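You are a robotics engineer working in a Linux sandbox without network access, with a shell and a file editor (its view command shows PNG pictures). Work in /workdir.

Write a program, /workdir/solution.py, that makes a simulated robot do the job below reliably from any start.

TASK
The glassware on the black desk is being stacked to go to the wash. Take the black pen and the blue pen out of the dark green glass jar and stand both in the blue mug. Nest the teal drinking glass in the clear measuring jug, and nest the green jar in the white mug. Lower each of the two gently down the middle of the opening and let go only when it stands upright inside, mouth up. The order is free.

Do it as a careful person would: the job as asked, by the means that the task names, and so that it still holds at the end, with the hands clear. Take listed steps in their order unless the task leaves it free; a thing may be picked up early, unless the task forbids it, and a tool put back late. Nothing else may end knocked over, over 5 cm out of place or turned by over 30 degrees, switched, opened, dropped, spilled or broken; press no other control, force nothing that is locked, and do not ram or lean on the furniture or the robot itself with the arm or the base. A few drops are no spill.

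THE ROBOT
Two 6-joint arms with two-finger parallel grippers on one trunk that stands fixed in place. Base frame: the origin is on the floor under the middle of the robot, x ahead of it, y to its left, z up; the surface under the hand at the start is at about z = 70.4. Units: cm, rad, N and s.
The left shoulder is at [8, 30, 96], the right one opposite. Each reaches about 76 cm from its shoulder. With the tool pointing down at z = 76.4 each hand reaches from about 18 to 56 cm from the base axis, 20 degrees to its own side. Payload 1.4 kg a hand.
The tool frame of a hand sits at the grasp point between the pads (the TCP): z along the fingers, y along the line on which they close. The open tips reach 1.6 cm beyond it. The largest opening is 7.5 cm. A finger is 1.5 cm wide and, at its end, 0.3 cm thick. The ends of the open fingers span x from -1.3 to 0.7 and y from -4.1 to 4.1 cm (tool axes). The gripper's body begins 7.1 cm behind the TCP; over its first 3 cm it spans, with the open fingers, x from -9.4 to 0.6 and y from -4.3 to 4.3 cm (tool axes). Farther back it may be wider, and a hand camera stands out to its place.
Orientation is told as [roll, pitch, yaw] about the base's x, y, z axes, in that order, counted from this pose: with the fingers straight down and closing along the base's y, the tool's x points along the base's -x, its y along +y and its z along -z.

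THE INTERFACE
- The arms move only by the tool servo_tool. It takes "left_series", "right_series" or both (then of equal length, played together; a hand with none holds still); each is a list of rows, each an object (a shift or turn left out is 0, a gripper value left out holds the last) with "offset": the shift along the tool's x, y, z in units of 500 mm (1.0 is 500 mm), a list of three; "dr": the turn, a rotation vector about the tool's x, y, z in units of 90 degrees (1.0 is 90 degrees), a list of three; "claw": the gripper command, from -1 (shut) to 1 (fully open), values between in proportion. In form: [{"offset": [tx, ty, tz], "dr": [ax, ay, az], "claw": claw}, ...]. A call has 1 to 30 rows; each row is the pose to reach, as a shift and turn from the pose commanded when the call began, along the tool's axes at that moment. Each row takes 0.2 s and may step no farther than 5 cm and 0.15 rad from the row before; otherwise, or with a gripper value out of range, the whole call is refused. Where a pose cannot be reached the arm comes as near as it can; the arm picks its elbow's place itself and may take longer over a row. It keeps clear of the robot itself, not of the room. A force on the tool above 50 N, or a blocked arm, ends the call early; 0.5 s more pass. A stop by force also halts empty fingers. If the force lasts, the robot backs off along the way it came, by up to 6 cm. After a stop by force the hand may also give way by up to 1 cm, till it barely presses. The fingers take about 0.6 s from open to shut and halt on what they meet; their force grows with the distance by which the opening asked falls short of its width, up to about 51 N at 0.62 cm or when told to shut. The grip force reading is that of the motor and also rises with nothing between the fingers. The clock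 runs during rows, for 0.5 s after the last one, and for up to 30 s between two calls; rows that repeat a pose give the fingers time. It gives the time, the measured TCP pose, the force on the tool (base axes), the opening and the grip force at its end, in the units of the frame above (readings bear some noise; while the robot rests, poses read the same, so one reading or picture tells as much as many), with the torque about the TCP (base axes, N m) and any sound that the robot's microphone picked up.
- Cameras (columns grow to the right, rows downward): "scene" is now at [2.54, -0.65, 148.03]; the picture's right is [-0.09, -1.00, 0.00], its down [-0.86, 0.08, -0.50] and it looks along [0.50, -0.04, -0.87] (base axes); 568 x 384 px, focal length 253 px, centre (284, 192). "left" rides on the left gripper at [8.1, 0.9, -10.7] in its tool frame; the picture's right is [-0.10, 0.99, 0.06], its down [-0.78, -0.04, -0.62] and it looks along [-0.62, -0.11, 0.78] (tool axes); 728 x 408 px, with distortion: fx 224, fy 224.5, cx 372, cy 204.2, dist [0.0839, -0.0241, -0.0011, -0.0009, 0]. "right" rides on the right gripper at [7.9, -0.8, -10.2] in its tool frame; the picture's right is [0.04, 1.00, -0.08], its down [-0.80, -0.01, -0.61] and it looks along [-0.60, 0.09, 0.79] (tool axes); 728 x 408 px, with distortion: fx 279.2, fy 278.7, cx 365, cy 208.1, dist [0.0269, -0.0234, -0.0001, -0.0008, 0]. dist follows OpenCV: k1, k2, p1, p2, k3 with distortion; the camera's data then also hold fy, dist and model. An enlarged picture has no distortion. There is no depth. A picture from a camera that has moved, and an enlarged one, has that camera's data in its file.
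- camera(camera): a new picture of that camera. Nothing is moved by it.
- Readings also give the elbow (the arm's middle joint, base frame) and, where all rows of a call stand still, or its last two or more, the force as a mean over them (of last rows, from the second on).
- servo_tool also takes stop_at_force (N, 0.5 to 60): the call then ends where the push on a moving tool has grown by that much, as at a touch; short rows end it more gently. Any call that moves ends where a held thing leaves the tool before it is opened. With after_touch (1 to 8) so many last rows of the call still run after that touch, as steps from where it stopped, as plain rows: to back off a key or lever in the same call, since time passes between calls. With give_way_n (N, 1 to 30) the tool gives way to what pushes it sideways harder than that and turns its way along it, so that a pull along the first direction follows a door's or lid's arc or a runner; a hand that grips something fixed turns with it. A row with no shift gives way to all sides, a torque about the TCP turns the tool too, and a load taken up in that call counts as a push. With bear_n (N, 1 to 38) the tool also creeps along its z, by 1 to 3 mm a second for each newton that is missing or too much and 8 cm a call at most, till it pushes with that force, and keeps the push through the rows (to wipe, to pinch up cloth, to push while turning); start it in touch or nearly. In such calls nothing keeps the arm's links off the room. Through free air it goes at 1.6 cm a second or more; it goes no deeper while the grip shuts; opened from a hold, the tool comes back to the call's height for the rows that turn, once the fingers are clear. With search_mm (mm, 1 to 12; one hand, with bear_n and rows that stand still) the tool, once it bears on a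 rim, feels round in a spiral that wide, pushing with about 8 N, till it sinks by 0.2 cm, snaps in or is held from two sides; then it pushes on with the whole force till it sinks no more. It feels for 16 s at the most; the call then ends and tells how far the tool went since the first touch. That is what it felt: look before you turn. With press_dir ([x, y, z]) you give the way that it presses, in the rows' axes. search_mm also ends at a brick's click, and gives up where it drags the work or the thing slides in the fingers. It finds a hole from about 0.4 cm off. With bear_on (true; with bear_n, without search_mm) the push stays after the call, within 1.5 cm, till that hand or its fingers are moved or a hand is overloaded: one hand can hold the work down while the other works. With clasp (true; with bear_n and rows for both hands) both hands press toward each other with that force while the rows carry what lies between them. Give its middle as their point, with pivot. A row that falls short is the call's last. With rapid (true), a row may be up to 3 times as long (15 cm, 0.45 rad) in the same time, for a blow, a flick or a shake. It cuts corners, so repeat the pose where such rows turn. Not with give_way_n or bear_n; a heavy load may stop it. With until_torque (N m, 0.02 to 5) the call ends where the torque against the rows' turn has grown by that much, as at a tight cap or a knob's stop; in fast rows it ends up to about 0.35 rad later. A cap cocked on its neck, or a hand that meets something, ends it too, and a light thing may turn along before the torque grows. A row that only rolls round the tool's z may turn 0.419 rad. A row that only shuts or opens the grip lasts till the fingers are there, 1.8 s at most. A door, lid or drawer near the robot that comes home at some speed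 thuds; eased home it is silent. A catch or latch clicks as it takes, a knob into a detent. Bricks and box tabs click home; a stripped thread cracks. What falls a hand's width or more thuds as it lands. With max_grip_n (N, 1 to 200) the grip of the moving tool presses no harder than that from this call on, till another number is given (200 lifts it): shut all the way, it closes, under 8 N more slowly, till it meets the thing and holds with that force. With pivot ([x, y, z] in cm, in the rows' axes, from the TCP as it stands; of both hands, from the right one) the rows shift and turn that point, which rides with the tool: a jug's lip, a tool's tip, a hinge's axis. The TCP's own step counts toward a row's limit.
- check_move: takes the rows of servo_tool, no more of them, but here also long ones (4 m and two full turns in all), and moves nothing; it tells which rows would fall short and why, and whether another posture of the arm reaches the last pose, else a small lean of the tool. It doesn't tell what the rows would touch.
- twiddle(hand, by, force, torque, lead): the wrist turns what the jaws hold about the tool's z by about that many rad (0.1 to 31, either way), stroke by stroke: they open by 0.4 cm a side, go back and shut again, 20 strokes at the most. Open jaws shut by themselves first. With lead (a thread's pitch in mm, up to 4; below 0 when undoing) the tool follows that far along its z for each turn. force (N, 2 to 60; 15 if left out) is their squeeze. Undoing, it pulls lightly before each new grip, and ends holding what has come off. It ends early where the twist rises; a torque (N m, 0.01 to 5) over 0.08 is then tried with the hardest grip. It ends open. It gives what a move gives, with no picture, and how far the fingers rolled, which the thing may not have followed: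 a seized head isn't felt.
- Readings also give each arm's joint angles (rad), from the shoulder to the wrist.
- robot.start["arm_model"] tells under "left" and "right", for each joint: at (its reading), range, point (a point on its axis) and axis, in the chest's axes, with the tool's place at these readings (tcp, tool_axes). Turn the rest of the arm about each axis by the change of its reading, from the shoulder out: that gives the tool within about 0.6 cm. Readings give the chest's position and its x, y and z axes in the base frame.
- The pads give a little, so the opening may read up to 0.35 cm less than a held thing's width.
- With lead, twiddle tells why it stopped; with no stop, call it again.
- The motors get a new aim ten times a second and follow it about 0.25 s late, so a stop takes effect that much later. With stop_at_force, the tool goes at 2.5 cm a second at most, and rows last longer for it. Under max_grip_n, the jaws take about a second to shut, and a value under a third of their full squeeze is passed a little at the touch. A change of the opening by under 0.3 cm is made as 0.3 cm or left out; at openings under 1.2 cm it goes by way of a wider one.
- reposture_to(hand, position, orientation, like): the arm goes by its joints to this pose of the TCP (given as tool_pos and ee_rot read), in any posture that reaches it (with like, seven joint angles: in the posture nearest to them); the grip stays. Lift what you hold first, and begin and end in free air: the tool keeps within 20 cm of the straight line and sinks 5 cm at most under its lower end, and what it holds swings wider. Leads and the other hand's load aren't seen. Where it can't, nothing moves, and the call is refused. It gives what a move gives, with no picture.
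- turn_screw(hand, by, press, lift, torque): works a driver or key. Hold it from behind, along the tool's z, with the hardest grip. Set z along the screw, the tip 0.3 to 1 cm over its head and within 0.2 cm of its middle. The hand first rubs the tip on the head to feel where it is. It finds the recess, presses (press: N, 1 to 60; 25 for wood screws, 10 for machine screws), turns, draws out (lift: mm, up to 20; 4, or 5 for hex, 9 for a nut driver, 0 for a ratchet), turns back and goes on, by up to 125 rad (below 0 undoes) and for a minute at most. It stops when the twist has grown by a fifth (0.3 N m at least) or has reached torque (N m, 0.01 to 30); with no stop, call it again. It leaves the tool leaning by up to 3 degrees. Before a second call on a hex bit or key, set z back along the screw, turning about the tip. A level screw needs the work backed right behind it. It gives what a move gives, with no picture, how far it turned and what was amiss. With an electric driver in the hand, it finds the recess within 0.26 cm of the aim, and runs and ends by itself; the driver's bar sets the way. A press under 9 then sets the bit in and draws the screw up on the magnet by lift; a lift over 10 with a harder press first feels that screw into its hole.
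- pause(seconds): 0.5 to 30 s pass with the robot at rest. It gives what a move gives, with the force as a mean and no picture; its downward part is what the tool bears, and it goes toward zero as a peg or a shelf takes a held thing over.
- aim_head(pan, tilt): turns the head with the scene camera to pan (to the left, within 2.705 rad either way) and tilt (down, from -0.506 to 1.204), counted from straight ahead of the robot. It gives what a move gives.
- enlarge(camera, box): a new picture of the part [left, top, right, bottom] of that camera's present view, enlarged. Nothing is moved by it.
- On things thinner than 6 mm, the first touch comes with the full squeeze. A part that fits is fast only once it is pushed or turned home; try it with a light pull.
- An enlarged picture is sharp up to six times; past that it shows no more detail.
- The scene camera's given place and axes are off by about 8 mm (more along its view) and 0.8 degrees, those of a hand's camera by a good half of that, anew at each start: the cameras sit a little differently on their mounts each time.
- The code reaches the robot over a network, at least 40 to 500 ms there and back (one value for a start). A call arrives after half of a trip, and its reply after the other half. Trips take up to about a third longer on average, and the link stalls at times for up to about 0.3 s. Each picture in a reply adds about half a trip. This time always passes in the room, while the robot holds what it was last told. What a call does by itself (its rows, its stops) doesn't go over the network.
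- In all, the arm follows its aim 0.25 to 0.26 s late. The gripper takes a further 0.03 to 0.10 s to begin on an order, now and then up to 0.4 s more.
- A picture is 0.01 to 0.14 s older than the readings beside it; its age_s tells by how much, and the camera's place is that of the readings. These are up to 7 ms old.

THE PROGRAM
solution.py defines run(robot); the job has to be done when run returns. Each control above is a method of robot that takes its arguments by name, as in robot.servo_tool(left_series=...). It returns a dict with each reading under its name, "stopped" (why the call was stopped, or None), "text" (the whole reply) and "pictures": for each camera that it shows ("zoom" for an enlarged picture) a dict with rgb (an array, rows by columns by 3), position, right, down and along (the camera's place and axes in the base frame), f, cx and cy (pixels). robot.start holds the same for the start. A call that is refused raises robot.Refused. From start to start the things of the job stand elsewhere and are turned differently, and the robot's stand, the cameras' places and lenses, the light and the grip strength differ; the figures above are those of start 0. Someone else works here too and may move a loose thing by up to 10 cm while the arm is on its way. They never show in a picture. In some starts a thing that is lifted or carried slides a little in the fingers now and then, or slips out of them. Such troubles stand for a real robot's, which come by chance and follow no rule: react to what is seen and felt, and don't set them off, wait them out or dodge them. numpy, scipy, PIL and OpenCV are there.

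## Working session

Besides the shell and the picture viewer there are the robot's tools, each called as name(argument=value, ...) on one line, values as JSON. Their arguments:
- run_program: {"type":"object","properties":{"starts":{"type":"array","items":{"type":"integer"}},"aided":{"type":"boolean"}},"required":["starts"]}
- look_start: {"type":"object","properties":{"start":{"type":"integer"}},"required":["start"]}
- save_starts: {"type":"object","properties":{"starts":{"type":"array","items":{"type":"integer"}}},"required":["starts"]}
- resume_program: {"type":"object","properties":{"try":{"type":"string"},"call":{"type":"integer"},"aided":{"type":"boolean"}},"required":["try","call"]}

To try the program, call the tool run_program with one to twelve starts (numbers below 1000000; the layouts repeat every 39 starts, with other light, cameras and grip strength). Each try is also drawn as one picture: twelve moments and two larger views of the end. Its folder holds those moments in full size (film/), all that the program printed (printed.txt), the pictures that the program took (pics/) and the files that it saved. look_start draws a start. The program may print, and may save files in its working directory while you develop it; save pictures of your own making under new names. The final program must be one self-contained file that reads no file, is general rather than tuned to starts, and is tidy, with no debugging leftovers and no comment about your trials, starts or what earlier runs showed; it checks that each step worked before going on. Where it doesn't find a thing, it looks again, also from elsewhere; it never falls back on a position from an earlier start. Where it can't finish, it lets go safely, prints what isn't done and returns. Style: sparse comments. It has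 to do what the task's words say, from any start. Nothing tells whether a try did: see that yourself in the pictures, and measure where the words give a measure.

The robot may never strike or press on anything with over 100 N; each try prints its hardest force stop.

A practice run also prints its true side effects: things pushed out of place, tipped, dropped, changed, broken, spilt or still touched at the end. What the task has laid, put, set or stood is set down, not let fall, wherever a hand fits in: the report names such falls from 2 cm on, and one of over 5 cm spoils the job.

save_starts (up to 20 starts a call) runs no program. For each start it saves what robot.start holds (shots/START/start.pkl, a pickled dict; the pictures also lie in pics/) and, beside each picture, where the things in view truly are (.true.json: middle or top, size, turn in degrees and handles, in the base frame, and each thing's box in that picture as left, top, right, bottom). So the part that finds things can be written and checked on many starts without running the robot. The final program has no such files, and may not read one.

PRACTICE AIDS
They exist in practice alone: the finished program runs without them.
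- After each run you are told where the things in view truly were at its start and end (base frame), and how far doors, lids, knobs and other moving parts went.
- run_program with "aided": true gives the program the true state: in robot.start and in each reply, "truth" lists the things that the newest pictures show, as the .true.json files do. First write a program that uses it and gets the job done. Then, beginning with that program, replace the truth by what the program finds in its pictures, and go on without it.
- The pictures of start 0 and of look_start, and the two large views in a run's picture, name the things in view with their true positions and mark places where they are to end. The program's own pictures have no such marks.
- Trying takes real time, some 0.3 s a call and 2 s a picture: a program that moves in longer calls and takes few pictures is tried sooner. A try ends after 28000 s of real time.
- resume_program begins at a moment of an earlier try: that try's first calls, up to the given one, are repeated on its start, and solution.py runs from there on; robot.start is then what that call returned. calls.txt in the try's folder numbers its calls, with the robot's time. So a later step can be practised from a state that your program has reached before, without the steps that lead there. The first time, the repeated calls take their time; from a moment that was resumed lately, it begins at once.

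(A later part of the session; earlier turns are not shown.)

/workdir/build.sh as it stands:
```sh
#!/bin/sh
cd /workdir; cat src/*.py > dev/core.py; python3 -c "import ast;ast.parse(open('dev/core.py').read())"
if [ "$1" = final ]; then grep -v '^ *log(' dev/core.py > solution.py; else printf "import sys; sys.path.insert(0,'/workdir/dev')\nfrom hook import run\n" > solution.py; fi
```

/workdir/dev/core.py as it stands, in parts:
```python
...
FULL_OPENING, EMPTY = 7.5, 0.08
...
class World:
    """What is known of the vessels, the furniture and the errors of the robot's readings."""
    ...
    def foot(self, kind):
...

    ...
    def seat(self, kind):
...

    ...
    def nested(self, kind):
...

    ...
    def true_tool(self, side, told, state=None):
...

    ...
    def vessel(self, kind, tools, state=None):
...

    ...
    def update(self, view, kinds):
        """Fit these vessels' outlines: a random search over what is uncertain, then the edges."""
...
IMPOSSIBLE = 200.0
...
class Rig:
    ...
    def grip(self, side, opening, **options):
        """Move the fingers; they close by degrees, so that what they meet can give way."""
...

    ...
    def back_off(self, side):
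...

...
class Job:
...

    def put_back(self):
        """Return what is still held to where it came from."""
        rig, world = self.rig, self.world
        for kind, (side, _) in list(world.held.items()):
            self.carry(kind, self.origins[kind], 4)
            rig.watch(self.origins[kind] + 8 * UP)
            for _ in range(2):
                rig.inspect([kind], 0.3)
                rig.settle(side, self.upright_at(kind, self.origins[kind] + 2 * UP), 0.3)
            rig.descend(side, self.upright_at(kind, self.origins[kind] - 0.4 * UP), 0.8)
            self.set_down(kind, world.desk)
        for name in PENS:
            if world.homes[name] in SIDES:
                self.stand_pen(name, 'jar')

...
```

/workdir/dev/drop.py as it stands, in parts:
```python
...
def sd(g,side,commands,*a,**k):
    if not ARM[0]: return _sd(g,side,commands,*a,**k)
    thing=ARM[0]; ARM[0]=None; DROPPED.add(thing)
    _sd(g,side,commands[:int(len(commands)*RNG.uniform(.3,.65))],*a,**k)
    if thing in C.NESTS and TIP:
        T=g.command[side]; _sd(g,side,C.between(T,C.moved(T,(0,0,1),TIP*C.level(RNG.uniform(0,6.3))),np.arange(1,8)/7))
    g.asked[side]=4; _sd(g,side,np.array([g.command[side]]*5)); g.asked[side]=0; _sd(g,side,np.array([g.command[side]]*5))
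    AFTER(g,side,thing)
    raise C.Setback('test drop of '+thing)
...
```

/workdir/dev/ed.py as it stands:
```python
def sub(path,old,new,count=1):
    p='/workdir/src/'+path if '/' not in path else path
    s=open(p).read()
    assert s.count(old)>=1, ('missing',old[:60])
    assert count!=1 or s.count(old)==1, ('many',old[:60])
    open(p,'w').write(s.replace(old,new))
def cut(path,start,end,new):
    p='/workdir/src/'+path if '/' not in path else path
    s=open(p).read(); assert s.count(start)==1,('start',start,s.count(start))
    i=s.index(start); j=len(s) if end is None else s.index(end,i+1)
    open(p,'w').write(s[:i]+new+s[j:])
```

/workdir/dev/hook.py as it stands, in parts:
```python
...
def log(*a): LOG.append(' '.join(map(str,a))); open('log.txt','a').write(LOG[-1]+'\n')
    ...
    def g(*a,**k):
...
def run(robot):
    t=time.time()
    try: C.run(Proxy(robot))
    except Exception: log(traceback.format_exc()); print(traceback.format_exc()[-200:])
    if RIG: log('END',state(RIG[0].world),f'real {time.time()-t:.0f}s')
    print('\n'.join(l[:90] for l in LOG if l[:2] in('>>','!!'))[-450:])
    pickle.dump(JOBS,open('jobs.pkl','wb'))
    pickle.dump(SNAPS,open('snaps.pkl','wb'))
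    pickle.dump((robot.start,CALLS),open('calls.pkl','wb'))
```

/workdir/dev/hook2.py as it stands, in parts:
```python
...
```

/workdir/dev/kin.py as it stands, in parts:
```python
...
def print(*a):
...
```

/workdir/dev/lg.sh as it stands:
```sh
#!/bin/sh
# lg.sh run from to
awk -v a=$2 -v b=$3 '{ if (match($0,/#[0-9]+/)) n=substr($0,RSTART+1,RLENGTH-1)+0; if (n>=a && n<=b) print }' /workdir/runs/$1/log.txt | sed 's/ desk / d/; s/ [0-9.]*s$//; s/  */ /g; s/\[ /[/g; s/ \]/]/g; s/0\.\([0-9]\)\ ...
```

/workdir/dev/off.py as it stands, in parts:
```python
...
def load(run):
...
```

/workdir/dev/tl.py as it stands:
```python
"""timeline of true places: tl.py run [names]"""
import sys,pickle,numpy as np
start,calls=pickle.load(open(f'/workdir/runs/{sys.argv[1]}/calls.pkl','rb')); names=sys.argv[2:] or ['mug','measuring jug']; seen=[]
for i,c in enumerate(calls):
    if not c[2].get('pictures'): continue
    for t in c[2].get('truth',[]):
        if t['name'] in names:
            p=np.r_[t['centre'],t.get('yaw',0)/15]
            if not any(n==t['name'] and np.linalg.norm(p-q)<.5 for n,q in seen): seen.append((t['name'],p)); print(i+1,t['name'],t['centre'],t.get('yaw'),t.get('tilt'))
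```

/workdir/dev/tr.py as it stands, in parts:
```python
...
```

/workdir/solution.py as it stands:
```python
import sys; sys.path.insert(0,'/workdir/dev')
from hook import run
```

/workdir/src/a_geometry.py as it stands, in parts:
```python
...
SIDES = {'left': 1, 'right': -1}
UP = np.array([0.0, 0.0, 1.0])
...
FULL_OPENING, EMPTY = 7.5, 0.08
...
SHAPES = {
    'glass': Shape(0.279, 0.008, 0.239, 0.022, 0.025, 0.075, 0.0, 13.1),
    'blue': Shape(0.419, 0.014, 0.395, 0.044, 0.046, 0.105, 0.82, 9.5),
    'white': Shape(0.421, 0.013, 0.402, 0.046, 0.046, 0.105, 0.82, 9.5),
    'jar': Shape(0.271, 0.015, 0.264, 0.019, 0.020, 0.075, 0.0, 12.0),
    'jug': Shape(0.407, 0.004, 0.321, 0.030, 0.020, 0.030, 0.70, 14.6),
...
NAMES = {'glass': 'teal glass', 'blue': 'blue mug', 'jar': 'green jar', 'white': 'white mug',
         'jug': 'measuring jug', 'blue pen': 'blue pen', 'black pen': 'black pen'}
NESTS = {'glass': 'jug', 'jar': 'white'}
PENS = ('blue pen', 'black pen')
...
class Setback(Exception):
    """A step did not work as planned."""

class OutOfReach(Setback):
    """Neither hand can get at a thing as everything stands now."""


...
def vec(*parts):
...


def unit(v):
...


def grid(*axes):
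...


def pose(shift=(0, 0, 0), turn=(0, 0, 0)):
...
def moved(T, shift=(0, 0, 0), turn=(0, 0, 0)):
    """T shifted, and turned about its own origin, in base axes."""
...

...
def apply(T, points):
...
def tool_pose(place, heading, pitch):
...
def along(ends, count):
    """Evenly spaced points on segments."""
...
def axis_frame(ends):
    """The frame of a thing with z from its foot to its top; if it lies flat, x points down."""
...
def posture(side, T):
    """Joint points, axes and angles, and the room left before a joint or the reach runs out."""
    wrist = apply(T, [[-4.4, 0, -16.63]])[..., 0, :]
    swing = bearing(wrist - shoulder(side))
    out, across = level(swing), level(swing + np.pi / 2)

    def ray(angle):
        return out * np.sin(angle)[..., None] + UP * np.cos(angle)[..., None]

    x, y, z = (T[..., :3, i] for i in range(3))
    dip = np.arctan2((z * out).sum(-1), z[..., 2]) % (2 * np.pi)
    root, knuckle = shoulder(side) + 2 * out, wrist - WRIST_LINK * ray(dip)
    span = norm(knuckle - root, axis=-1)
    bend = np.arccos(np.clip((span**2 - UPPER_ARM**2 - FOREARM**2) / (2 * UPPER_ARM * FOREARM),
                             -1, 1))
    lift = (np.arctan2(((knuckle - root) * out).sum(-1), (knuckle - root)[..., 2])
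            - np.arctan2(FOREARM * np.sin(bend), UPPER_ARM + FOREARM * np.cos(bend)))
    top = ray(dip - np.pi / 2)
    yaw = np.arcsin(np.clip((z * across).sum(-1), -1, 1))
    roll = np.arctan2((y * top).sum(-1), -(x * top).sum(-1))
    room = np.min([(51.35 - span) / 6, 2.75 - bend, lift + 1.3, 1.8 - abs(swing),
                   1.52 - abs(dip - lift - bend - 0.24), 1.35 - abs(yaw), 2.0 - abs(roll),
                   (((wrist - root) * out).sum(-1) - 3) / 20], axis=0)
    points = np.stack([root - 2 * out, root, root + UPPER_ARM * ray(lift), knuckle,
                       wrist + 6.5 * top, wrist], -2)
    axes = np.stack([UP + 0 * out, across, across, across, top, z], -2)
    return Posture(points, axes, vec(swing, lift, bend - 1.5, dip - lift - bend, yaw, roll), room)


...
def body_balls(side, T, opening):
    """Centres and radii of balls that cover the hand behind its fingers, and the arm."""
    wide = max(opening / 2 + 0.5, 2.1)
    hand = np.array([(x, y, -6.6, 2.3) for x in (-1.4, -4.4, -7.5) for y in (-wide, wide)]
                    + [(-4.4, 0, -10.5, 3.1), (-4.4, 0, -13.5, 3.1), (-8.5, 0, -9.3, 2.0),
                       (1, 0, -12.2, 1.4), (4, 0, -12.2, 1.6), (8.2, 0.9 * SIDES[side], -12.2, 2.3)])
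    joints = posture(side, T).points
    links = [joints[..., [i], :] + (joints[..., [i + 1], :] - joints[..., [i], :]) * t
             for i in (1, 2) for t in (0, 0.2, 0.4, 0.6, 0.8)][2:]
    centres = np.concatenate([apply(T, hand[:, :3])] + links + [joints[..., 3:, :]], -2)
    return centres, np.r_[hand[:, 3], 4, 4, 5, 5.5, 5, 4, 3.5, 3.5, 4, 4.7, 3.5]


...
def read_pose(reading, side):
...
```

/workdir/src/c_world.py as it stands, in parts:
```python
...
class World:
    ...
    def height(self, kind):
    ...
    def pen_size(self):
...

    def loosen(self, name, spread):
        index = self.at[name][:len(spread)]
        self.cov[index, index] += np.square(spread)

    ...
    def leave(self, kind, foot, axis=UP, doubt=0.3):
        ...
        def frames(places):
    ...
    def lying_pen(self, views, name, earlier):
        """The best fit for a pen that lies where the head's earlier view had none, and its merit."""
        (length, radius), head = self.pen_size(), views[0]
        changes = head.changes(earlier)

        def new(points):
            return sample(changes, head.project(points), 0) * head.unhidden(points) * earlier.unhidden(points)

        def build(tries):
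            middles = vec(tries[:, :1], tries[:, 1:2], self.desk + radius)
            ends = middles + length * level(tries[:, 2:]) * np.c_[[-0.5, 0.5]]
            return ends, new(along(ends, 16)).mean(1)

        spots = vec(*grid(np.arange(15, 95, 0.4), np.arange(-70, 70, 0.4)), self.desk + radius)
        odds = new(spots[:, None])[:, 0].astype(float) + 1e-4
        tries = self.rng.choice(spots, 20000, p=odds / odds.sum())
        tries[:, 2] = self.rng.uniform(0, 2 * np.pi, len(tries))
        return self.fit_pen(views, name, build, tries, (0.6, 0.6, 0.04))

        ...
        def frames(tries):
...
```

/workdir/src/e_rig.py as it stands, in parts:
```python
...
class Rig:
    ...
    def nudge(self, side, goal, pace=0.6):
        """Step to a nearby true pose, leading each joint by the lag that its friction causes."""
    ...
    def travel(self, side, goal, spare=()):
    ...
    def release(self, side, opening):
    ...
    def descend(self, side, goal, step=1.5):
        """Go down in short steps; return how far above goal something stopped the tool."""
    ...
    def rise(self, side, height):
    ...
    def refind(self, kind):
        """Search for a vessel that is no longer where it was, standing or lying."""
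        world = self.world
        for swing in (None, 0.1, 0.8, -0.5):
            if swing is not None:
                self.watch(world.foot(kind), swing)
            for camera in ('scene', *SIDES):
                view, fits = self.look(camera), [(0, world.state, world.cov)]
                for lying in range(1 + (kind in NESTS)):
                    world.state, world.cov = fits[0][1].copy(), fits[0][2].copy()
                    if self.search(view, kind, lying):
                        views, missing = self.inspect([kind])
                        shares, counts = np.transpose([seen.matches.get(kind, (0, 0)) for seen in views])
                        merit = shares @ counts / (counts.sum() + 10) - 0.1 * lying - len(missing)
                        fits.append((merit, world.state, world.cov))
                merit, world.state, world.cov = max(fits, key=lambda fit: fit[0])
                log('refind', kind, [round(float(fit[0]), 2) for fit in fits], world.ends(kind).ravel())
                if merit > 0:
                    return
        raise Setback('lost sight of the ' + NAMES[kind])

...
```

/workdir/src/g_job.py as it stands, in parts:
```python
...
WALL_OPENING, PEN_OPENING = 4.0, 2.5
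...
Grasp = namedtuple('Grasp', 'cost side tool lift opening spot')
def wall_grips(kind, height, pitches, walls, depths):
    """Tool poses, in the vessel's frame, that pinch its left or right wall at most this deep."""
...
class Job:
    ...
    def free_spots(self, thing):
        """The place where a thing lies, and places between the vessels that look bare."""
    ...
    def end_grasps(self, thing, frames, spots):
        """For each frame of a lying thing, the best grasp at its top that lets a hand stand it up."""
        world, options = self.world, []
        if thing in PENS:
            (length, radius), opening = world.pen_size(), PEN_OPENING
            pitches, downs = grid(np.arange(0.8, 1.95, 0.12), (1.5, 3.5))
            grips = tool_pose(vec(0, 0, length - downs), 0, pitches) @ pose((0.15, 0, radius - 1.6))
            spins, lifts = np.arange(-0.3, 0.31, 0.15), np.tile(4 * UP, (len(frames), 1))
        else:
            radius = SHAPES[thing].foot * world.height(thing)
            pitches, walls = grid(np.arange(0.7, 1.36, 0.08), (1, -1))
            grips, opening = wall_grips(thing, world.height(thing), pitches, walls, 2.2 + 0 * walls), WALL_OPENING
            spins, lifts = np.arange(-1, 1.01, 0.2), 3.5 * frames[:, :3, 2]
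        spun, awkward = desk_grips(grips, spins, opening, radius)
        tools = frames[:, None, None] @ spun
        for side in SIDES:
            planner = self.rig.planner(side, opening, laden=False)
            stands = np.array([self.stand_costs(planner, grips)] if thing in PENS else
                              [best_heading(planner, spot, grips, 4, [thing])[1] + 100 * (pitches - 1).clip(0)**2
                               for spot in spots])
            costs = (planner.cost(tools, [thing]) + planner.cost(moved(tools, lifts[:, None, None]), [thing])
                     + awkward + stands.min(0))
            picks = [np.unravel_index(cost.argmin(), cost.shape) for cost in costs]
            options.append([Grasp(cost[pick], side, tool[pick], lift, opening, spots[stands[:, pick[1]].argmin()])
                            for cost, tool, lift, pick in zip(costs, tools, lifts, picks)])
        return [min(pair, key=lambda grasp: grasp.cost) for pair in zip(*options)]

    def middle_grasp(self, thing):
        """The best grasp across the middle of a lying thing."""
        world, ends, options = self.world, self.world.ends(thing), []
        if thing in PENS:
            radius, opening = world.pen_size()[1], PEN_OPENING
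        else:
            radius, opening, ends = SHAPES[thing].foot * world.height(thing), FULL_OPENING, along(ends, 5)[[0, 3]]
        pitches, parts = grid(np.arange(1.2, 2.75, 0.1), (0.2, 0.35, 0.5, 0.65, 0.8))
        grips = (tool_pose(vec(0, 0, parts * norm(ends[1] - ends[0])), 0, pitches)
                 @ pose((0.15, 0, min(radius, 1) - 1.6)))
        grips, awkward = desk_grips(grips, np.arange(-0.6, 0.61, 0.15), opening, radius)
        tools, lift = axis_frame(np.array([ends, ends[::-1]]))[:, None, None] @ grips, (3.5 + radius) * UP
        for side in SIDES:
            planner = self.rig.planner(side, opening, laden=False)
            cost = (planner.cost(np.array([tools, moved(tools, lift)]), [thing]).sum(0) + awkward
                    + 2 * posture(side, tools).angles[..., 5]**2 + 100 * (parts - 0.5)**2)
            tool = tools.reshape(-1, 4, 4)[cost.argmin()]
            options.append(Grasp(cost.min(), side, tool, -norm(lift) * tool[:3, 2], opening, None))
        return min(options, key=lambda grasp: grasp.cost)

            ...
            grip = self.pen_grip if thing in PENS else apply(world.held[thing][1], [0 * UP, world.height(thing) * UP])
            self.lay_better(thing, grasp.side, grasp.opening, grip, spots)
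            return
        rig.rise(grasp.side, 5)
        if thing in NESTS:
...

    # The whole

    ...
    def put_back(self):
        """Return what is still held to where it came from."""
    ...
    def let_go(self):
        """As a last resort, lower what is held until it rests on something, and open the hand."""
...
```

```bash
cd /workdir; export OMP_NUM_THREADS=1 OPENBLAS_NUM_THREADS=1; cat > /tmp/e.py <<'E'
import sys; sys.path.insert(0,'/workdir/dev')
from ed import *
sub('a_geometry.py',"wrist + 6.5 * top, wrist]","wrist + 7 * top, wrist]")
sub('a_geometry.py',"3.5, 3.5, 4, 4.7, 3.5]","3.5, 3.5, 4, 4.2, 3.5]")
sub('a_geometry.py','''class OutOfReach(Setback):
    """Neither hand can get at a thing as everything stands now."""''','''class Impasse(Setback):
    """A step cannot work as everything stands now."""''')
sub('g_job.py','OutOfReach','Impasse',0)
sub('e_rig.py',"raise Setback('lost sight of the ' + NAMES[kind])","raise Impasse('lost sight of the ' + NAMES[kind])")
sub('c_world.py',"""        (length, radius), head = self.pen_size(), views[0]
""","""        (length, radius), head, last = self.pen_size(), views[0], self.pens[name].mean(0)
""")
sub('c_world.py',"""            return ends, new(along(ends, 16)).mean(1)
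""","""            return ends, new(along(ends, 16)).mean(1) - 0.01 * (norm(tries[:, :2] - last[:2], axis=1) - 12).clip(0)
""")
sub('c_world.py',"""        odds = new(spots[:, None])""","""        spots = spots[apply(inv(self.synth), spots)[:, 1] < -4]
        odds = new(spots[:, None])""")
cut('g_job.py',"        tools, lift = axis_frame(np.array([ends, ends[::-1]]))","    # The whole",'''        tools = axis_frame(np.array([ends, ends[::-1]]))[:, None, None] @ grips
        for side in SIDES:
            planner = self.rig.planner(side, opening, laden=False)
            cost = (planner.cost(np.array([tools, tools @ pose((0, 0, -3.5 - radius))]), [thing]).sum(0) + awkward
                    + 2 * posture(side, tools).angles[..., 5]**2 + 100 * (parts - 0.5)**2)
            tool = tools.reshape(-1, 4, 4)[cost.argmin()]
            options.append(Grasp(cost.min(), side, tool, -(3.5 + radius) * tool[:3, 2], opening, None))
        return min(options, key=lambda grasp: grasp.cost)

    def better_lay(self, thing, grasp, spots):
        """The best move on the desk for a thing that is held across its middle, so that its top can be taken."""
        world, ends = self.world, self.world.ends(thing)
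        places, turns = grid(np.arange(len(spots)), np.arange(-2.4, 2.41, 0.4))
        moves = world.rng.permutation(pose(spots[places], vec(0, 0, turns)) @ pose(-spots[0]))
        tools, planner = moves @ grasp.tool, self.rig.planner(grasp.side, grasp.opening)
        planner.load = np.c_[apply(inv(grasp.tool), along(ends, 8)), np.full(8, world.radius(thing))]
        costs = planner.cost(np.array([tools, moves @ moved(grasp.tool, grasp.lift)]), [thing]).sum(0)
        moves, costs = moves[costs < 80][:60], costs[costs < 80][:60]
        if not len(moves):
            raise Impasse('no room on the desk for the ' + NAMES[thing])
        costs += [later.cost for later in self.end_grasps(thing, axis_frame(apply(moves, ends)), spots)]
        log('lay', len(costs), costs.min(), apply(moves[costs.argmin()], ends).ravel())
        return moves[costs.argmin()]

    def raise_fallen(self, thing):
        """Take up a lying pen, or stand a lying vessel up; if it lies awkwardly, only lay it better."""
        rig, world, spots = self.rig, self.world, self.free_spots(thing)
        ends, take = world.ends(thing), self.take_pen if thing in PENS else self.take_vessel
        cost, side, tool, lift, opening, spot = grasp = min(
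            self.end_grasps(thing, axis_frame(ends)[None], spots)[0], self.middle_grasp(thing),
            key=lambda option: option.cost + 70 * (option.spot is None))
        log('fallen', thing, len(spots), cost, side, tool[:3, 2], spot)
        if cost > IMPOSSIBLE:
            raise Impasse('the %s lies out of reach' % NAMES[thing])
        if spot is not None:
            take(thing, side, tool, lift, opening)
            rig.rise(side, 5)
            if thing in NESTS:
                self.origins[thing] = spot
                self.put_back()
            return
        move = self.better_lay(thing, grasp, spots)
        take(thing, side, tool, lift, opening)
        goal, ends = move @ rig.tool(side), apply(move, ends)
        try:
            rig.rise(side, 3)
            rig.travel(side, moved(goal, 3 * UP))
            rig.descend(side, goal, 0.8)
        except self.troubles:
            self.let_go()
            raise
        rig.release(side, rig.opening(side) + 1.5)
        if thing in PENS:
            world.homes[thing], world.pens[thing] = 'desk', ends
        else:
            world.leave(thing, ends[0], unit(ends[1] - ends[0]))
        rig.nudge(side, moved(goal, move[:3, :3] @ lift))

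''')
sub('g_job.py',"""        world, ends, options = self.world, self.world.ends(thing), []
        if thing in PENS:
            radius, opening = world.pen_size()[1], PEN_OPENING
        else:
            radius, opening, ends = SHAPES[thing].foot * world.height(thing), FULL_OPENING, along(ends, 5)[[0, 3]]
""","""        ends, radius, opening, options = self.world.ends(thing), self.world.radius(thing), PEN_OPENING, []
        if thing in NESTS:
            ends, opening = along(ends, 5)[[0, 3]], FULL_OPENING
""")
sub('g_job.py',"""        world, options = self.world, []
        if thing in PENS:
            (length, radius), opening = world.pen_size(), PEN_OPENING
            pitches, downs = grid(np.arange(0.8, 1.95, 0.12), (1.5, 3.5))
            grips = tool_pose(vec(0, 0, length - downs), 0, pitches) @ pose((0.15, 0, radius - 1.6))
            spins, lifts = np.arange(-0.3, 0.31, 0.15), np.tile(4 * UP, (len(frames), 1))
        else:
            radius = SHAPES[thing].foot * world.height(thing)
            pitches, walls = grid(np.arange(0.7, 1.36, 0.08), (1, -1))
            grips, opening = wall_grips(thing, world.height(thing), pitches, walls, 2.2 + 0 * walls), WALL_OPENING
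            spins, lifts = np.arange(-1, 1.01, 0.2), 3.5 * frames[:, :3, 2]
""","""        world, radius, options = self.world, self.world.radius(thing), []
        if thing in PENS:
            pitches, downs = grid(np.arange(0.8, 1.95, 0.12), (1.5, 3.5))
            grips = tool_pose(vec(0, 0, world.pen_size()[0] - downs), 0, pitches) @ pose((0.15, 0, radius - 1.6))
            opening, spins, lifts = PEN_OPENING, np.arange(-0.3, 0.31, 0.15), np.tile(4 * UP, (len(frames), 1))
        else:
            pitches, walls = grid(np.arange(0.7, 1.36, 0.08), (1, -1))
            grips = wall_grips(thing, world.height(thing), pitches, walls, 2.2 + 0 * walls)
            opening, spins, lifts = WALL_OPENING, np.arange(-1, 1.01, 0.2), 3.5 * frames[:, :3, 2]
""")
sub('c_world.py',"""    def loosen(self, name, spread):""","""    def radius(self, thing):
        return self.pen_size()[1] if thing in PENS else SHAPES[thing].foot * self.height(thing)

    def loosen(self, name, spread):""")
E
python3 /tmp/e.py; sh build.sh; sed -n '/def recover/,$p' src/g_job.py | head -5;  cd dev; python3 feas.py p 21 23 24 38 | cut -c1-130
```

```text
    def recover(self):
        """Note what has left the fingers, and lift the hands clear."""
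        rig, world = self.rig, self.world
        for side in SIDES:
            if rig.asked[side] == 0:
21 | g r   3 p0.45 d2.4 o0.0 | r  27 p1.2 t0.1 put   5 l0.2 | r 305 p1.7 t0.5 put  25 l0.5 | j r  12 p0.95 d2.4 o0.0
23 | g r   1 p0.35 d2.4 o0.0 | l  67 p1.1 t0.1 put  10 l0.2 | l 305 p1.4 t0.3 put  18 l0.2 | j r  17 p0.85 d2.4 o0.0
24 | g r   2 p0.35 d2.4 o0.0 | l  29 p0.9 t0.0 put   5 l0.2 | l 298 p1.4 t0.3 put  22 l0.2 | j l  20 p0.90 d2.4 o0.0
38 | g r   1 p0.35 d2.4 o0.0 | l  68 p1.1 t0.1 put   8 l0.2 | l 283 p1.5 t0.1 put  49 l0.5 | j l  31 p0.95 d2.4 o0.0
```

```bash
cd /workdir; export OMP_NUM_THREADS=1 OPENBLAS_NUM_THREADS=1; cat > /tmp/e.py <<'E'
import sys; sys.path.insert(0,'/workdir/dev')
from ed import *
cut('g_job.py',"    def recover(self):","    def put_back(self):",'''    def note_loss(self, side):
        """What this hand held is taken to lie below it."""
        rig, world = self.rig, self.world
        for kind, (holder, _) in list(world.held.items()):
            if holder == side:
                world.leave(kind, vec(*world.vessel(kind, rig.tools)[:2, 3], world.desk))
                if world.nested(kind):
                    world.leave(kind, world.seat(NESTS[kind]))
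        for name in PENS:
            if world.homes[name] == side:
                world.homes[name], world.pens[name] = None, apply(rig.tool(side), self.pen_grip)

    def recover(self):
        """Note what has left the fingers, and lift the hands clear."""
        rig = self.rig
        for side in SIDES:
            if rig.asked[side] == 0:
                rig.grip(side, 0)
                if rig.loads[side] is None or rig.opening(side) < EMPTY:
                    rig.release(side, rig.opening(side) + 1.5)
            if rig.loads[side] is None:
                self.note_loss(side)
            rig.back_off(side)

''')
E
python3 /tmp/e.py; cat src_020/*.py > dev/core.py; cd dev; python3 feas.py p 21 23 24 38 | cut -c1-130; cd ..; sh build.sh
```

```text
21 | g r   3 p0.45 d2.4 o0.0 | r  27 p1.2 t0.1 put   5 l0.2 | r 293 p1.7 t0.5 put  22 l0.5 | j r  12 p0.95 d2.4 o0.0
23 | g r   1 p0.35 d2.4 o0.0 | l  67 p1.1 t0.1 put   7 l0.2 | l 285 p1.4 t0.3 put  26 l0.5 | j l  12 p0.60 d2.4 o0.0
24 | g r   2 p0.35 d2.4 o0.0 | l  29 p0.9 t0.0 put   5 l0.2 | l 296 p1.4 t0.3 put  16 l0.2 | j l  20 p0.90 d2.4 o0.0
38 | g r   1 p0.35 d2.4 o0.0 | l  68 p1.1 t0.1 put   8 l0.2 | l 279 p1.5 t0.1 put  46 l0.5 | j l  31 p0.95 d2.4 o0.0
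```

```bash
cd /workdir; cat > dev/mode.py <<'E'
DROP=('glass','jar','black pen'); TIP=0.8
def AFTER(g,side,thing): log('>> drop',thing,g.tool(side)[:3,3])
exec(open('/workdir/dev/drop.py').read())
E
sed -i 's/RNG.uniform(.3,.65)/(RNG.uniform(.15,.3) if thing in C.NESTS else RNG.uniform(.4,.6))/' dev/drop.py
sed -i "s/\[-450:\])/[-200:])/" dev/hook.py
cat > dev/ev.sh <<'E'
#!/bin/sh
for d in /workdir/runs/$1; do echo "== $(basename $d)"; grep -e '^>>' -e '^!!' -e ' seek' -e ' fallen' -e ' lay ' -e refind -e Traceback -e Error $d/log.txt | sed 's/  */ /g; s/; the commanded pose.*//' | cut -c1-150 | awk '/refind [a-z]* \[0.0\]/{n++; if(n>2) next} /lost sight of the/{m++; if(m>2) next} /^>>.*stopped in/{next} /test drop/{next} {print}' | head -${2:-40}; done
E
sh build.sh
```

```text
(no output)
```

run_program(starts=[26,28], aided=true)

```text
start 26: the program ran to its end; ended at 1751 s after 997 calls; force stops 0; side effects: teal glass tipped; jug tipped; jug was pushed out of place; desk pen1 was dropped, not set down; pen jar was dropped, not set down; picture: runs/025_start26/film.png
truly, at the start (base frame, cm): mug middle [35.9, 55.8, 75.6], turned 133.0 degrees; drinking glass middle [58.0, 8.6, 76.7], turned -61.0 degrees; measuring jug middle [44.3, 20.4, 77.4], turned -2.0 degrees; pen jar middle [53.5, 57.9, 76.8], turned 112.0 degrees; mug middle [23.0, 41.6, 75.6], turned 66.0 degrees; synthesizer power switch middle [29.8, 66.7, 89.4], turned to -0.0 degrees (shut 0.0, open 50.0); book middle [56.4, -29.1, 67.6], turned 42.0 degrees; synthesizer high b key middle [18.1, 56.9, 80.9], turned to -0.0 degrees (shut 0.0, open 4.0); synthesizer high a sharp key middle [20.6, 60.5, 81.8], turned to -0.0 degrees (shut 0.0, open 4.0); synthesizer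 volume knob middle [24.9, 66.3, 85.6], turned to 0.0 degrees (shut 0.0, open 270.0); synthesizer tempo knob middle [28.4, 70.2, 89.7], turned to 0.0 degrees (shut 0.0, open 270.0); book middle [55.8, -29.2, 64.4], turned 39.0 degrees; synthesizer high a key middle [16.7, 58.7, 80.9], turned to -0.0 degrees (shut 0.0, open 4.0); synthesizer high g key middle [15.2, 60.5, 80.9], turned to -0.0 degrees (shut 0.0, open 4.0); synthesizer high f sharp key middle [17.7, 64.0, 81.8], turned to -0.0 degrees (shut 0.0, open 4.0); book middle [55.4, -29.7, 61.5], turned 41.0 degrees
truly, at the end (base frame, cm): pen middle [44.4, 65.0, 71.4], turned -165.0 degrees; mug middle [35.9, 55.7, 75.6], turned 133.0 degrees; pen middle [36.7, 51.9, 78.9], turned -48.0 degrees; drinking glass middle [52.7, 42.1, 73.9], turned 30.0 degrees; measuring jug middle [45.6, 18.4, 3.9], turned -147.0 degrees; pen jar middle [61.5, 59.5, 76.8], turned 118.0 degrees; mug middle [23.0, 41.6, 75.6], turned 66.0 degrees; synthesizer power switch middle [29.8, 66.7, 89.4], turned to -0.0 degrees (shut 0.0, open 50.0); synthesizer high b key middle [18.1, 56.9, 80.9], turned to -0.0 degrees (shut 0.0, open 4.0); synthesizer high a sharp key middle [20.6, 60.5, 81.8], turned to -0.0 degrees (shut 0.0, open 4.0); synthesizer volume knob middle [24.9, 66.3, 85.6], turned to 0.0 degrees (shut 0.0, open 270.0); synthesizer tempo knob middle [28.4, 70.2, 89.7], turned to 0.0 degrees (shut 0.0, open 270.0); synthesizer high g sharp key middle [19.1, 62.2, 81.8], turned to -0.0 degrees (shut 0.0, open 4.0); synthesizer high f sharp key middle [17.7, 64.0, 81.8], turned to -0.0 degrees (shut 0.0, open 4.0); synthesizer spread knob middle [25.5, 73.7, 89.7], turned to 270.0 degrees (shut 0.0, open 270.0); green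 patch cable middle [31.2, 77.6, 110.3]
truly, parts that move: synthesizer power switch turns from 0 (shut) to 50 (open) degrees: -0 at the start, -0 to -0 on the way, -0 at the end; synthesizer high b key turns from 0 (shut) to 4 (open) degrees: -0 at the start, -0 to -0 on the way, -0 at the end; synthesizer high a sharp key turns from 0 (shut) to 4 (open) degrees: -0 at the start, -0 to -0 on the way, -0 at the end; synthesizer volume knob turns from 0 (shut) to 270 (open) degrees: 0 at the start, 0 to 0 on the way, 0 at the end; synthesizer tempo knob turns from 0 (shut) to 270 (open) degrees: 0 at the start, 0 to 0 on the way, 0 at the end; synthesizer high a key turns from 0 (shut) to 4 (open) degrees: -0 at the start, -0 to -0 on the way, -0 at the end; synthesizer high g key turns from 0 (shut) to 4 (open) degrees: -0 at the start, -0 to -0 on the way, -0 at the end; synthesizer high f sharp key turns from 0 (shut) to 4 (open) degrees: -0 at the start, -0 to -0 on the way, -0 at the end
 fingers missed the black pen
>> #943 the fingers missed the black pen
>> #984 the fingers missed the black pen
>> #997 the green jar is out of reach
>> #997 Not done: black pen, teal glass, green jar

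start 28: the program ran to its end; ended at 710 s after 509 calls; force stops 0; side effects: none; picture: runs/025_start28/film.png
truly, at the start (base frame, cm): pen middle [60.6, 18.1, 78.6], turned 126.0 degrees; mug middle [45.6, 11.8, 75.1], turned -168.0 degrees; pen middle [62.7, 16.2, 78.6], turned -147.0 degrees; drinking glass middle [39.3, -19.1, 76.7], turned -86.0 degrees; measuring jug middle [31.2, -8.3, 77.5], turned 83.0 degrees; pen jar middle [61.5, 15.9, 76.3], turned -16.0 degrees; mug middle [31.4, 14.4, 75.1], turned 56.0 degrees; note block middle [44.4, -41.6, 74.0], turned -94.0 degrees; computer mouse middle [32.7, -42.3, 72.2], turned -60.0 degrees; synthesizer high b key middle [39.2, 29.0, 80.3], turned to -0.0 degrees (shut 0.0, open 4.0); synthesizer high a key middle [39.4, 31.3, 80.3], turned to -0.0 degrees (shut 0.0, open 4.0); synthesizer high a sharp key middle [43.4, 29.7, 81.2], turned to -0.0 degrees (shut 0.0, open 4.0); synthesizer high g key middle [39.7, 33.5, 80.3], turned to -0.0 degrees (shut 0.0, open 4.0); monitor lead middle [54.4, -50.3, 71.9]; synthesizer high g sharp key middle [43.6, 31.9, 81.2], turned to -0.0 degrees (shut 0.0, open 4.0); monitor power button middle [52.7, -56.3, 80.7], slid to -0.0 (shut 0.0, open 0.3)
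truly, at the end (base frame, cm): pen middle [43.0, 18.7, 71.0], turned -53.0 degrees; mug middle [45.6, 11.8, 75.1], turned -168.0 degrees; pen middle [48.8, 10.2, 78.3], turned 151.0 degrees; drinking glass middle [31.2, -9.7, 77.1], turned -64.0 degrees; measuring jug middle [31.2, -8.3, 77.5], turned 83.0 degrees; pen jar middle [30.3, 12.7, 77.0], turned -37.0 degrees; mug middle [31.3, 14.1, 75.1], turned 55.0 degrees; synthesizer high b key middle [39.2, 29.0, 80.3], turned to -0.0 degrees (shut 0.0, open 4.0); synthesizer high a key middle [39.4, 31.3, 80.3], turned to -0.0 degrees (shut 0.0, open 4.0); synthesizer high a sharp key middle [43.4, 29.7, 81.2], turned to -0.0 degrees (shut 0.0, open 4.0); synthesizer high g key middle [39.7, 33.5, 80.3], turned to -0.0 degrees (shut 0.0, open 4.0); synthesizer high g sharp key middle [43.6, 31.9, 81.2], turned to -0.0 degrees (shut 0.0, open 4.0); synthesizer high f key middle [40.0, 35.8, 80.3], turned to -0.0 degrees (shut 0.0, open 4.0); synthesizer high f sharp key middle [43.9, 34.2, 81.2], turned to -0.0 degrees (shut 0.0, open 4.0); orange patch cable source plug middle [58.3, 30.1, 105.2], turned -97.0 degrees; synthesizer volume knob middle [50.5, 30.6, 85.0], turned to 0.0 degrees (shut 0.0, open 270.0)
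truly, parts that move: synthesizer high b key turns from 0 (shut) to 4 (open) degrees: -0 at the start, -0 to -0 on the way, -0 at the end; synthesizer high a key turns from 0 (shut) to 4 (open) degrees: -0 at the start, -0 to -0 on the way, -0 at the end; synthesizer high a sharp key turns from 0 (shut) to 4 (open) degrees: -0 at the start, -0 to -0 on the way, -0 at the end; synthesizer high g key turns from 0 (shut) to 4 (open) degrees: -0 at the start, -0 to -0 on the way, -0 at the end; synthesizer high g sharp key turns from 0 (shut) to 4 (open) degrees: -0 at the start, -0 to -0 on the way, -0 at the end; monitor power button slides from 0 (shut) to 3 (open) mm: -0 at the start, -0 to -0 on the way, -0 at the end; synthesizer high f key turns from 0 (shut) to 4 (open) degrees: -0 at the start, -0 to -0 on the way, -0 at the end; synthesizer high e key turns from 0 (shut) to 4 (open) degrees: -0 at the start, -0 to -0 on the way, -0 at the end
n [32.46 14.99 97.47]
>> #421 test drop of black pen
>> #453 the black pen lies out of reach
>> #483 the black pen lies out of reach
>> #504 the black pen lies out of reach
>> #509 Not done: black pen
```

```bash
cd /workdir; sh dev/ev.sh '025*'
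```

```text
== 025_start26
>> drop glass [56.38 6.41 88.36]
 . #80 refind glass [0.0, 0.47] [53.22 11.57 74.28 62.69 4.54 74.19]
 . #86 fallen glass 31 27.125759539905072 left [ 0.42 0.04 -0.91] None
 . #86 lay 60 56.13876155702291 [49.94 46.74 74.28 55.94 36.59 74.13]
 . #119 fallen glass 31 52.447236449420224 left [ 0.29 0.51 -0.81] [53.95 41.84 71.54]
>> #124 the teal glass has been moved
 . #136 fallen glass 31 10.311950026910058 left [ 0.27 0.13 -0.95] None
 . #136 lay 60 70.80467038484333 [51.18 46.57 74.58 54.23 35.25 73.7 ]
>> #140 the teal glass has been moved
 . #151 fallen glass 31 74.74355496006628 left [ 0.32 0.51 -0.79] [53.78 41.5 71.52]
>> #166 the fingers missed the teal glass
!! #252 heard: thud
>> drop black pen [ 46.93 56.09 100.67]
 . #270 seek black pen [(0.25, None), (0.61, 'desk'), (0.04, 'jar')] [71.38 43.63 72.09 60.17 33.83 72.09]
 . #278 fallen black pen 31 108.14046944303385 left [ 0.56 0.49 -0.68] None
 . #278 lay 17 98.50544812893148 [64.12 14.02 72.09 52.91 4.23 72.09]
>> #290 the fingers met something over the black pen
 . #297 seek black pen [(0.25, None), (0.83, 'desk')] [71.42 43.69 72.17 60.28 33.84 72.17]
 . #305 fallen black pen 31 92.0648445595669 left [ 0.36 0.48 -0.8 ] None
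 . #305 lay 60 45.09231554366494 [57.79 1.52 72.17 59.35 16.31 72.17]
>> #319 the fingers met something over the black pen
 . #326 seek black pen [(0.25, None), (0.69, 'desk')] [60.4 34.22 72.21 71.91 43.61 72.21]
 . #334 fallen black pen 31 69.52527325128943 left [ 0.46 0.37 -0.81] None
 . #334 lay 60 42.606287404939884 [43.45 36.75 72.21 56.37 29.43 72.21]
!! #336 heard: thud
!! #337 heard: thud
>> #349 the left arm fell short
!! #382 heard: thud
>> drop jar [51.69 61.55 96.62]
 . #395 refind jar [0.0] [62.16 59.44 71.73 62.16 59.44 83.61]
 . #399 refind jar [0.0, -0.91] [62.16 59.44 71.73 62.16 59.44 83.61]
 . #400 refind jar [0.0] [62.16 59.44 71.73 62.16 59.44 83.61]
 . #410 refind jar [0.0, 0.52, -0.69] [61.34 59.89 71.72 61.34 59.89 83.6 ]
>> #413 the green jar is out of reach
 . #448 refind jug [0.0, -0.68] [42.1 20.85 71.72 42.1 20.85 84.7 ]
>> #448 lost sight of the measuring jug
 . #453 seek black pen [(0.25, None), (0.32, 'desk')] [49.88 59.56 72.2 59.78 70.63 72.2 ]
 . #461 fallen black pen 31 35.93199236175008 left [ 0.28 0.31 -0.91] None
 . #461 lay 60 41.71486775440467 [45.91 35.41 72.2 56.68 25.19 72.2 ]
>> #476 the fingers missed the black pen
== 025_start28
>> drop glass [ 43.72 -24.99 87.62]
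>> #210 the black pen is out of reach
>> #224 the left arm fell short
!! #261 heard: thud
>> drop jar [56.84 10. 95.91]
!! #420 heard: thud
>> drop black pen [32.46 14.99 97.47]
 . #445 seek black pen [(0.25, None), (0.65, 'desk'), (0.14, 'white'), (0.06, 'jar')] [39.12 14.8 71.27 49.47 24.96 71.27]
 . #453 fallen black pen 30 268.84966278228984 right [ 0.36 0.35 -0.86] None
>> #453 the black pen lies out of reach
 . #476 seek black pen [(0.25, None), (0.87, 'desk'), (0.25, 'blue')] [38.39 17.03 71.27 50.16 25.48 71.27]
 . #483 fallen black pen 31 319.41520165776376 left [ 0.1 0.25 -0.96] None
>> #483 the black pen lies out of reach
 . #496 seek black pen [(0.25, None), (0.8, 'desk')] [49.83 25.34 71.26 38.21 16.7 71.26]
 . #504 fallen black pen 30 294.8369572127615 left [ 0.01 0.2 -0.98] None
>> #504 the black pen lies out of reach
>> #509 Not done: black pen
```

```bash
cd /workdir; python3 dev/tl.py 025_start26 'measuring jug' 'drinking glass' pen | head -30; sh dev/lg.sh 025_start26 334 338 200| grep -v -e nudge; grep -l 'left the tool\|slipped out' runs/0[012]*/log.txt | tr '\n' ' '
```

```text
6 pen [54.9, 58.6, 79.0] 113.0 16
6 pen [51.4, 57.6, 79.2] -70.0 0
6 drinking glass [58.0, 8.6, 76.7] -61.0 0
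6 measuring jug [44.3, 20.4, 77.4] -2.0 0
54 drinking glass [58.3, 8.9, 80.2] -66.0 4
70 drinking glass [57.4, 7.4, 74.0] -119.0 88
70 measuring jug [43.7, 20.7, 77.4] 2.0 0
111 drinking glass [53.8, 40.7, 73.9] 24.0 88
173 drinking glass [52.7, 42.1, 73.9] 30.0 88
203 pen [52.5, 58.2, 92.1] -67.0 2
207 pen [37.5, 51.7, 90.2] -56.0 8
222 pen [36.5, 51.9, 78.9] -48.0 14
248 pen [54.5, 60.0, 92.1] 112.0 10
259 pen [44.4, 65.0, 71.4] -165.0 90
308 measuring jug [42.9, 22.4, 77.4] 28.0 0
338 measuring jug [45.6, 18.4, 3.9] -147.0 86
 obs #334 scene f567 glass:.96/48 blue:.92/48 white:.67/48 jar:.94/48 jug:.19/48 d71.73
 . #334 fallen black pen 31 69.52527325128943 left [0.46 0.37 -0.81] None
 . #334 lay 60 42.606287404939884 [43.45 36.75 72.21 56.37 29.43 72.21]
 route left [23. 42. 106.] [25. 40. 102.] [57. 35. 94.] [60. 34. 76.] head 0.68 pitch 0.63
!! #336 heard: thud
!! #337 heard: thud
 settled #337 left [0.03 -0.08 0.19] [-0.1 -0.3 -0.] F [5.8, 0.6, -3.5]
 obs #338 scene f1272 glass:.94/18 blue:.88/26 jar:.82/11 d71.73
runs/015_start2/log.txt runs/016_start21/log.txt runs/020_start5/log.txt runs/020_start7/log.txt runs/024_start24/log.txt 
```

View /workdir/runs/025_start26/film.png

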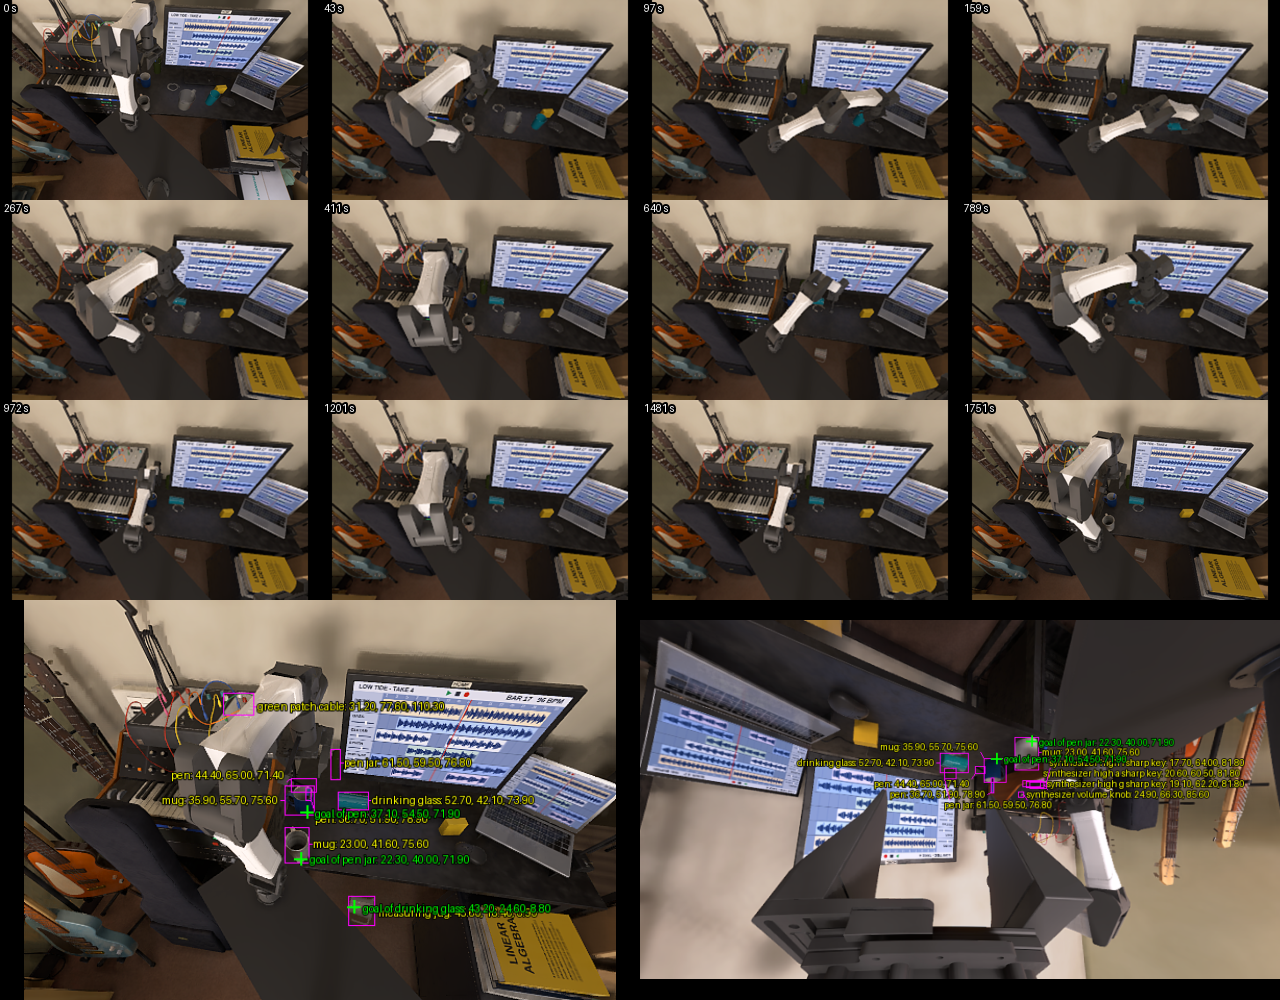

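```bash
cd /workdir; cat > dev/t1.py <<'E'
from off import *
run='025_start26'
start,calls=pickle.load(open(f'/workdir/runs/{run}/calls.pkl','rb'))
J=pickle.load(open(f'/workdir/runs/{run}/jobs.pkl','rb')); print(list(J)[:9])
w=C.World(); w.__dict__.update(pickle.loads(J[290])[0])
for c in (307,335):
    T=w.true_tool('left',C.read_pose(calls[c-1][2],'left')); ce,ra=C.body_balls('left',T,2.5); d=ce[11]-w.foot('jug'); print(c,'camera from jug',d,C.norm(d[:2]),'mouth',w.height('jug')*.407,'ring',w.height('jug')*.7)
print([t for t in calls[5][2]['truth'] if t['name'] in('measuring jug','mug')])
E
python3 dev/t1.py; for r in 015_start2 016_start21; do grep -A3 -e '^>>' runs/$r/log.txt | grep -e '^>>' -e adopt | cut -c1-120 | head -5; done
```

```text
[63, 124, 140, 166, 253, 290, 319, 349, 383]
307 camera from jug [ 7.99  3.4  10.03] 8.679712654634129 mouth 5.288810703437544 ring 9.096234625076857
335 camera from jug [ 8.72  5.75 12.72] 10.443084113613784 mouth 5.288810703437544 ring 9.096234625076857
[{'name': 'mug', 'centre': [35.9, 55.8, 75.6], 'size': [11.4, 7.7, 9.3], 'yaw': 133.0, 'tilt': 0, 'foot_top_z': [70.9, 80.2], 'handles': [[32.3, 59.6, 76.4]]}, {'name': 'measuring jug', 'centre': [44.3, 20.4, 77.4], 'size': [15.4, 10.7, 12.9], 'yaw': -2.0, 'tilt': 0, 'foot_top_z': [70.9, 83.8], 'handles': [[51.5, 20.1, 78.0]]}, {'name': 'mug', 'centre': [23.0, 41.6, 75.6], 'size': [11.4, 7.7, 9.3], 'yaw': 66.0, 'tilt': 0, 'foot_top_z': [70.9, 80.2], 'handles': [[25.2, 46.4, 76.4]]}]
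>> #60 stopped in row 7 (right hand): the held thing left the tool; the commanded pose is now the measured one
>> #91 stopped in row 11 (right hand): the held thing left the tool; the commanded pose is now the measured one
>> #308 stopped in row 8 (left hand): the held thing left the tool; the commanded pose is now the measured one
>> #335 lost sight of the green jar
>> #361 lost sight of the green jar
>> #250 stopped in row 7 (right hand): the held thing left the tool; the commanded pose is now the measured one
>> #320 lost sight of the green jar in the hand
>> #378 lost sight of the green jar in the hand
>> #414 lost sight of the green jar in the hand
>> #460 lost sight of the green jar in the hand
```

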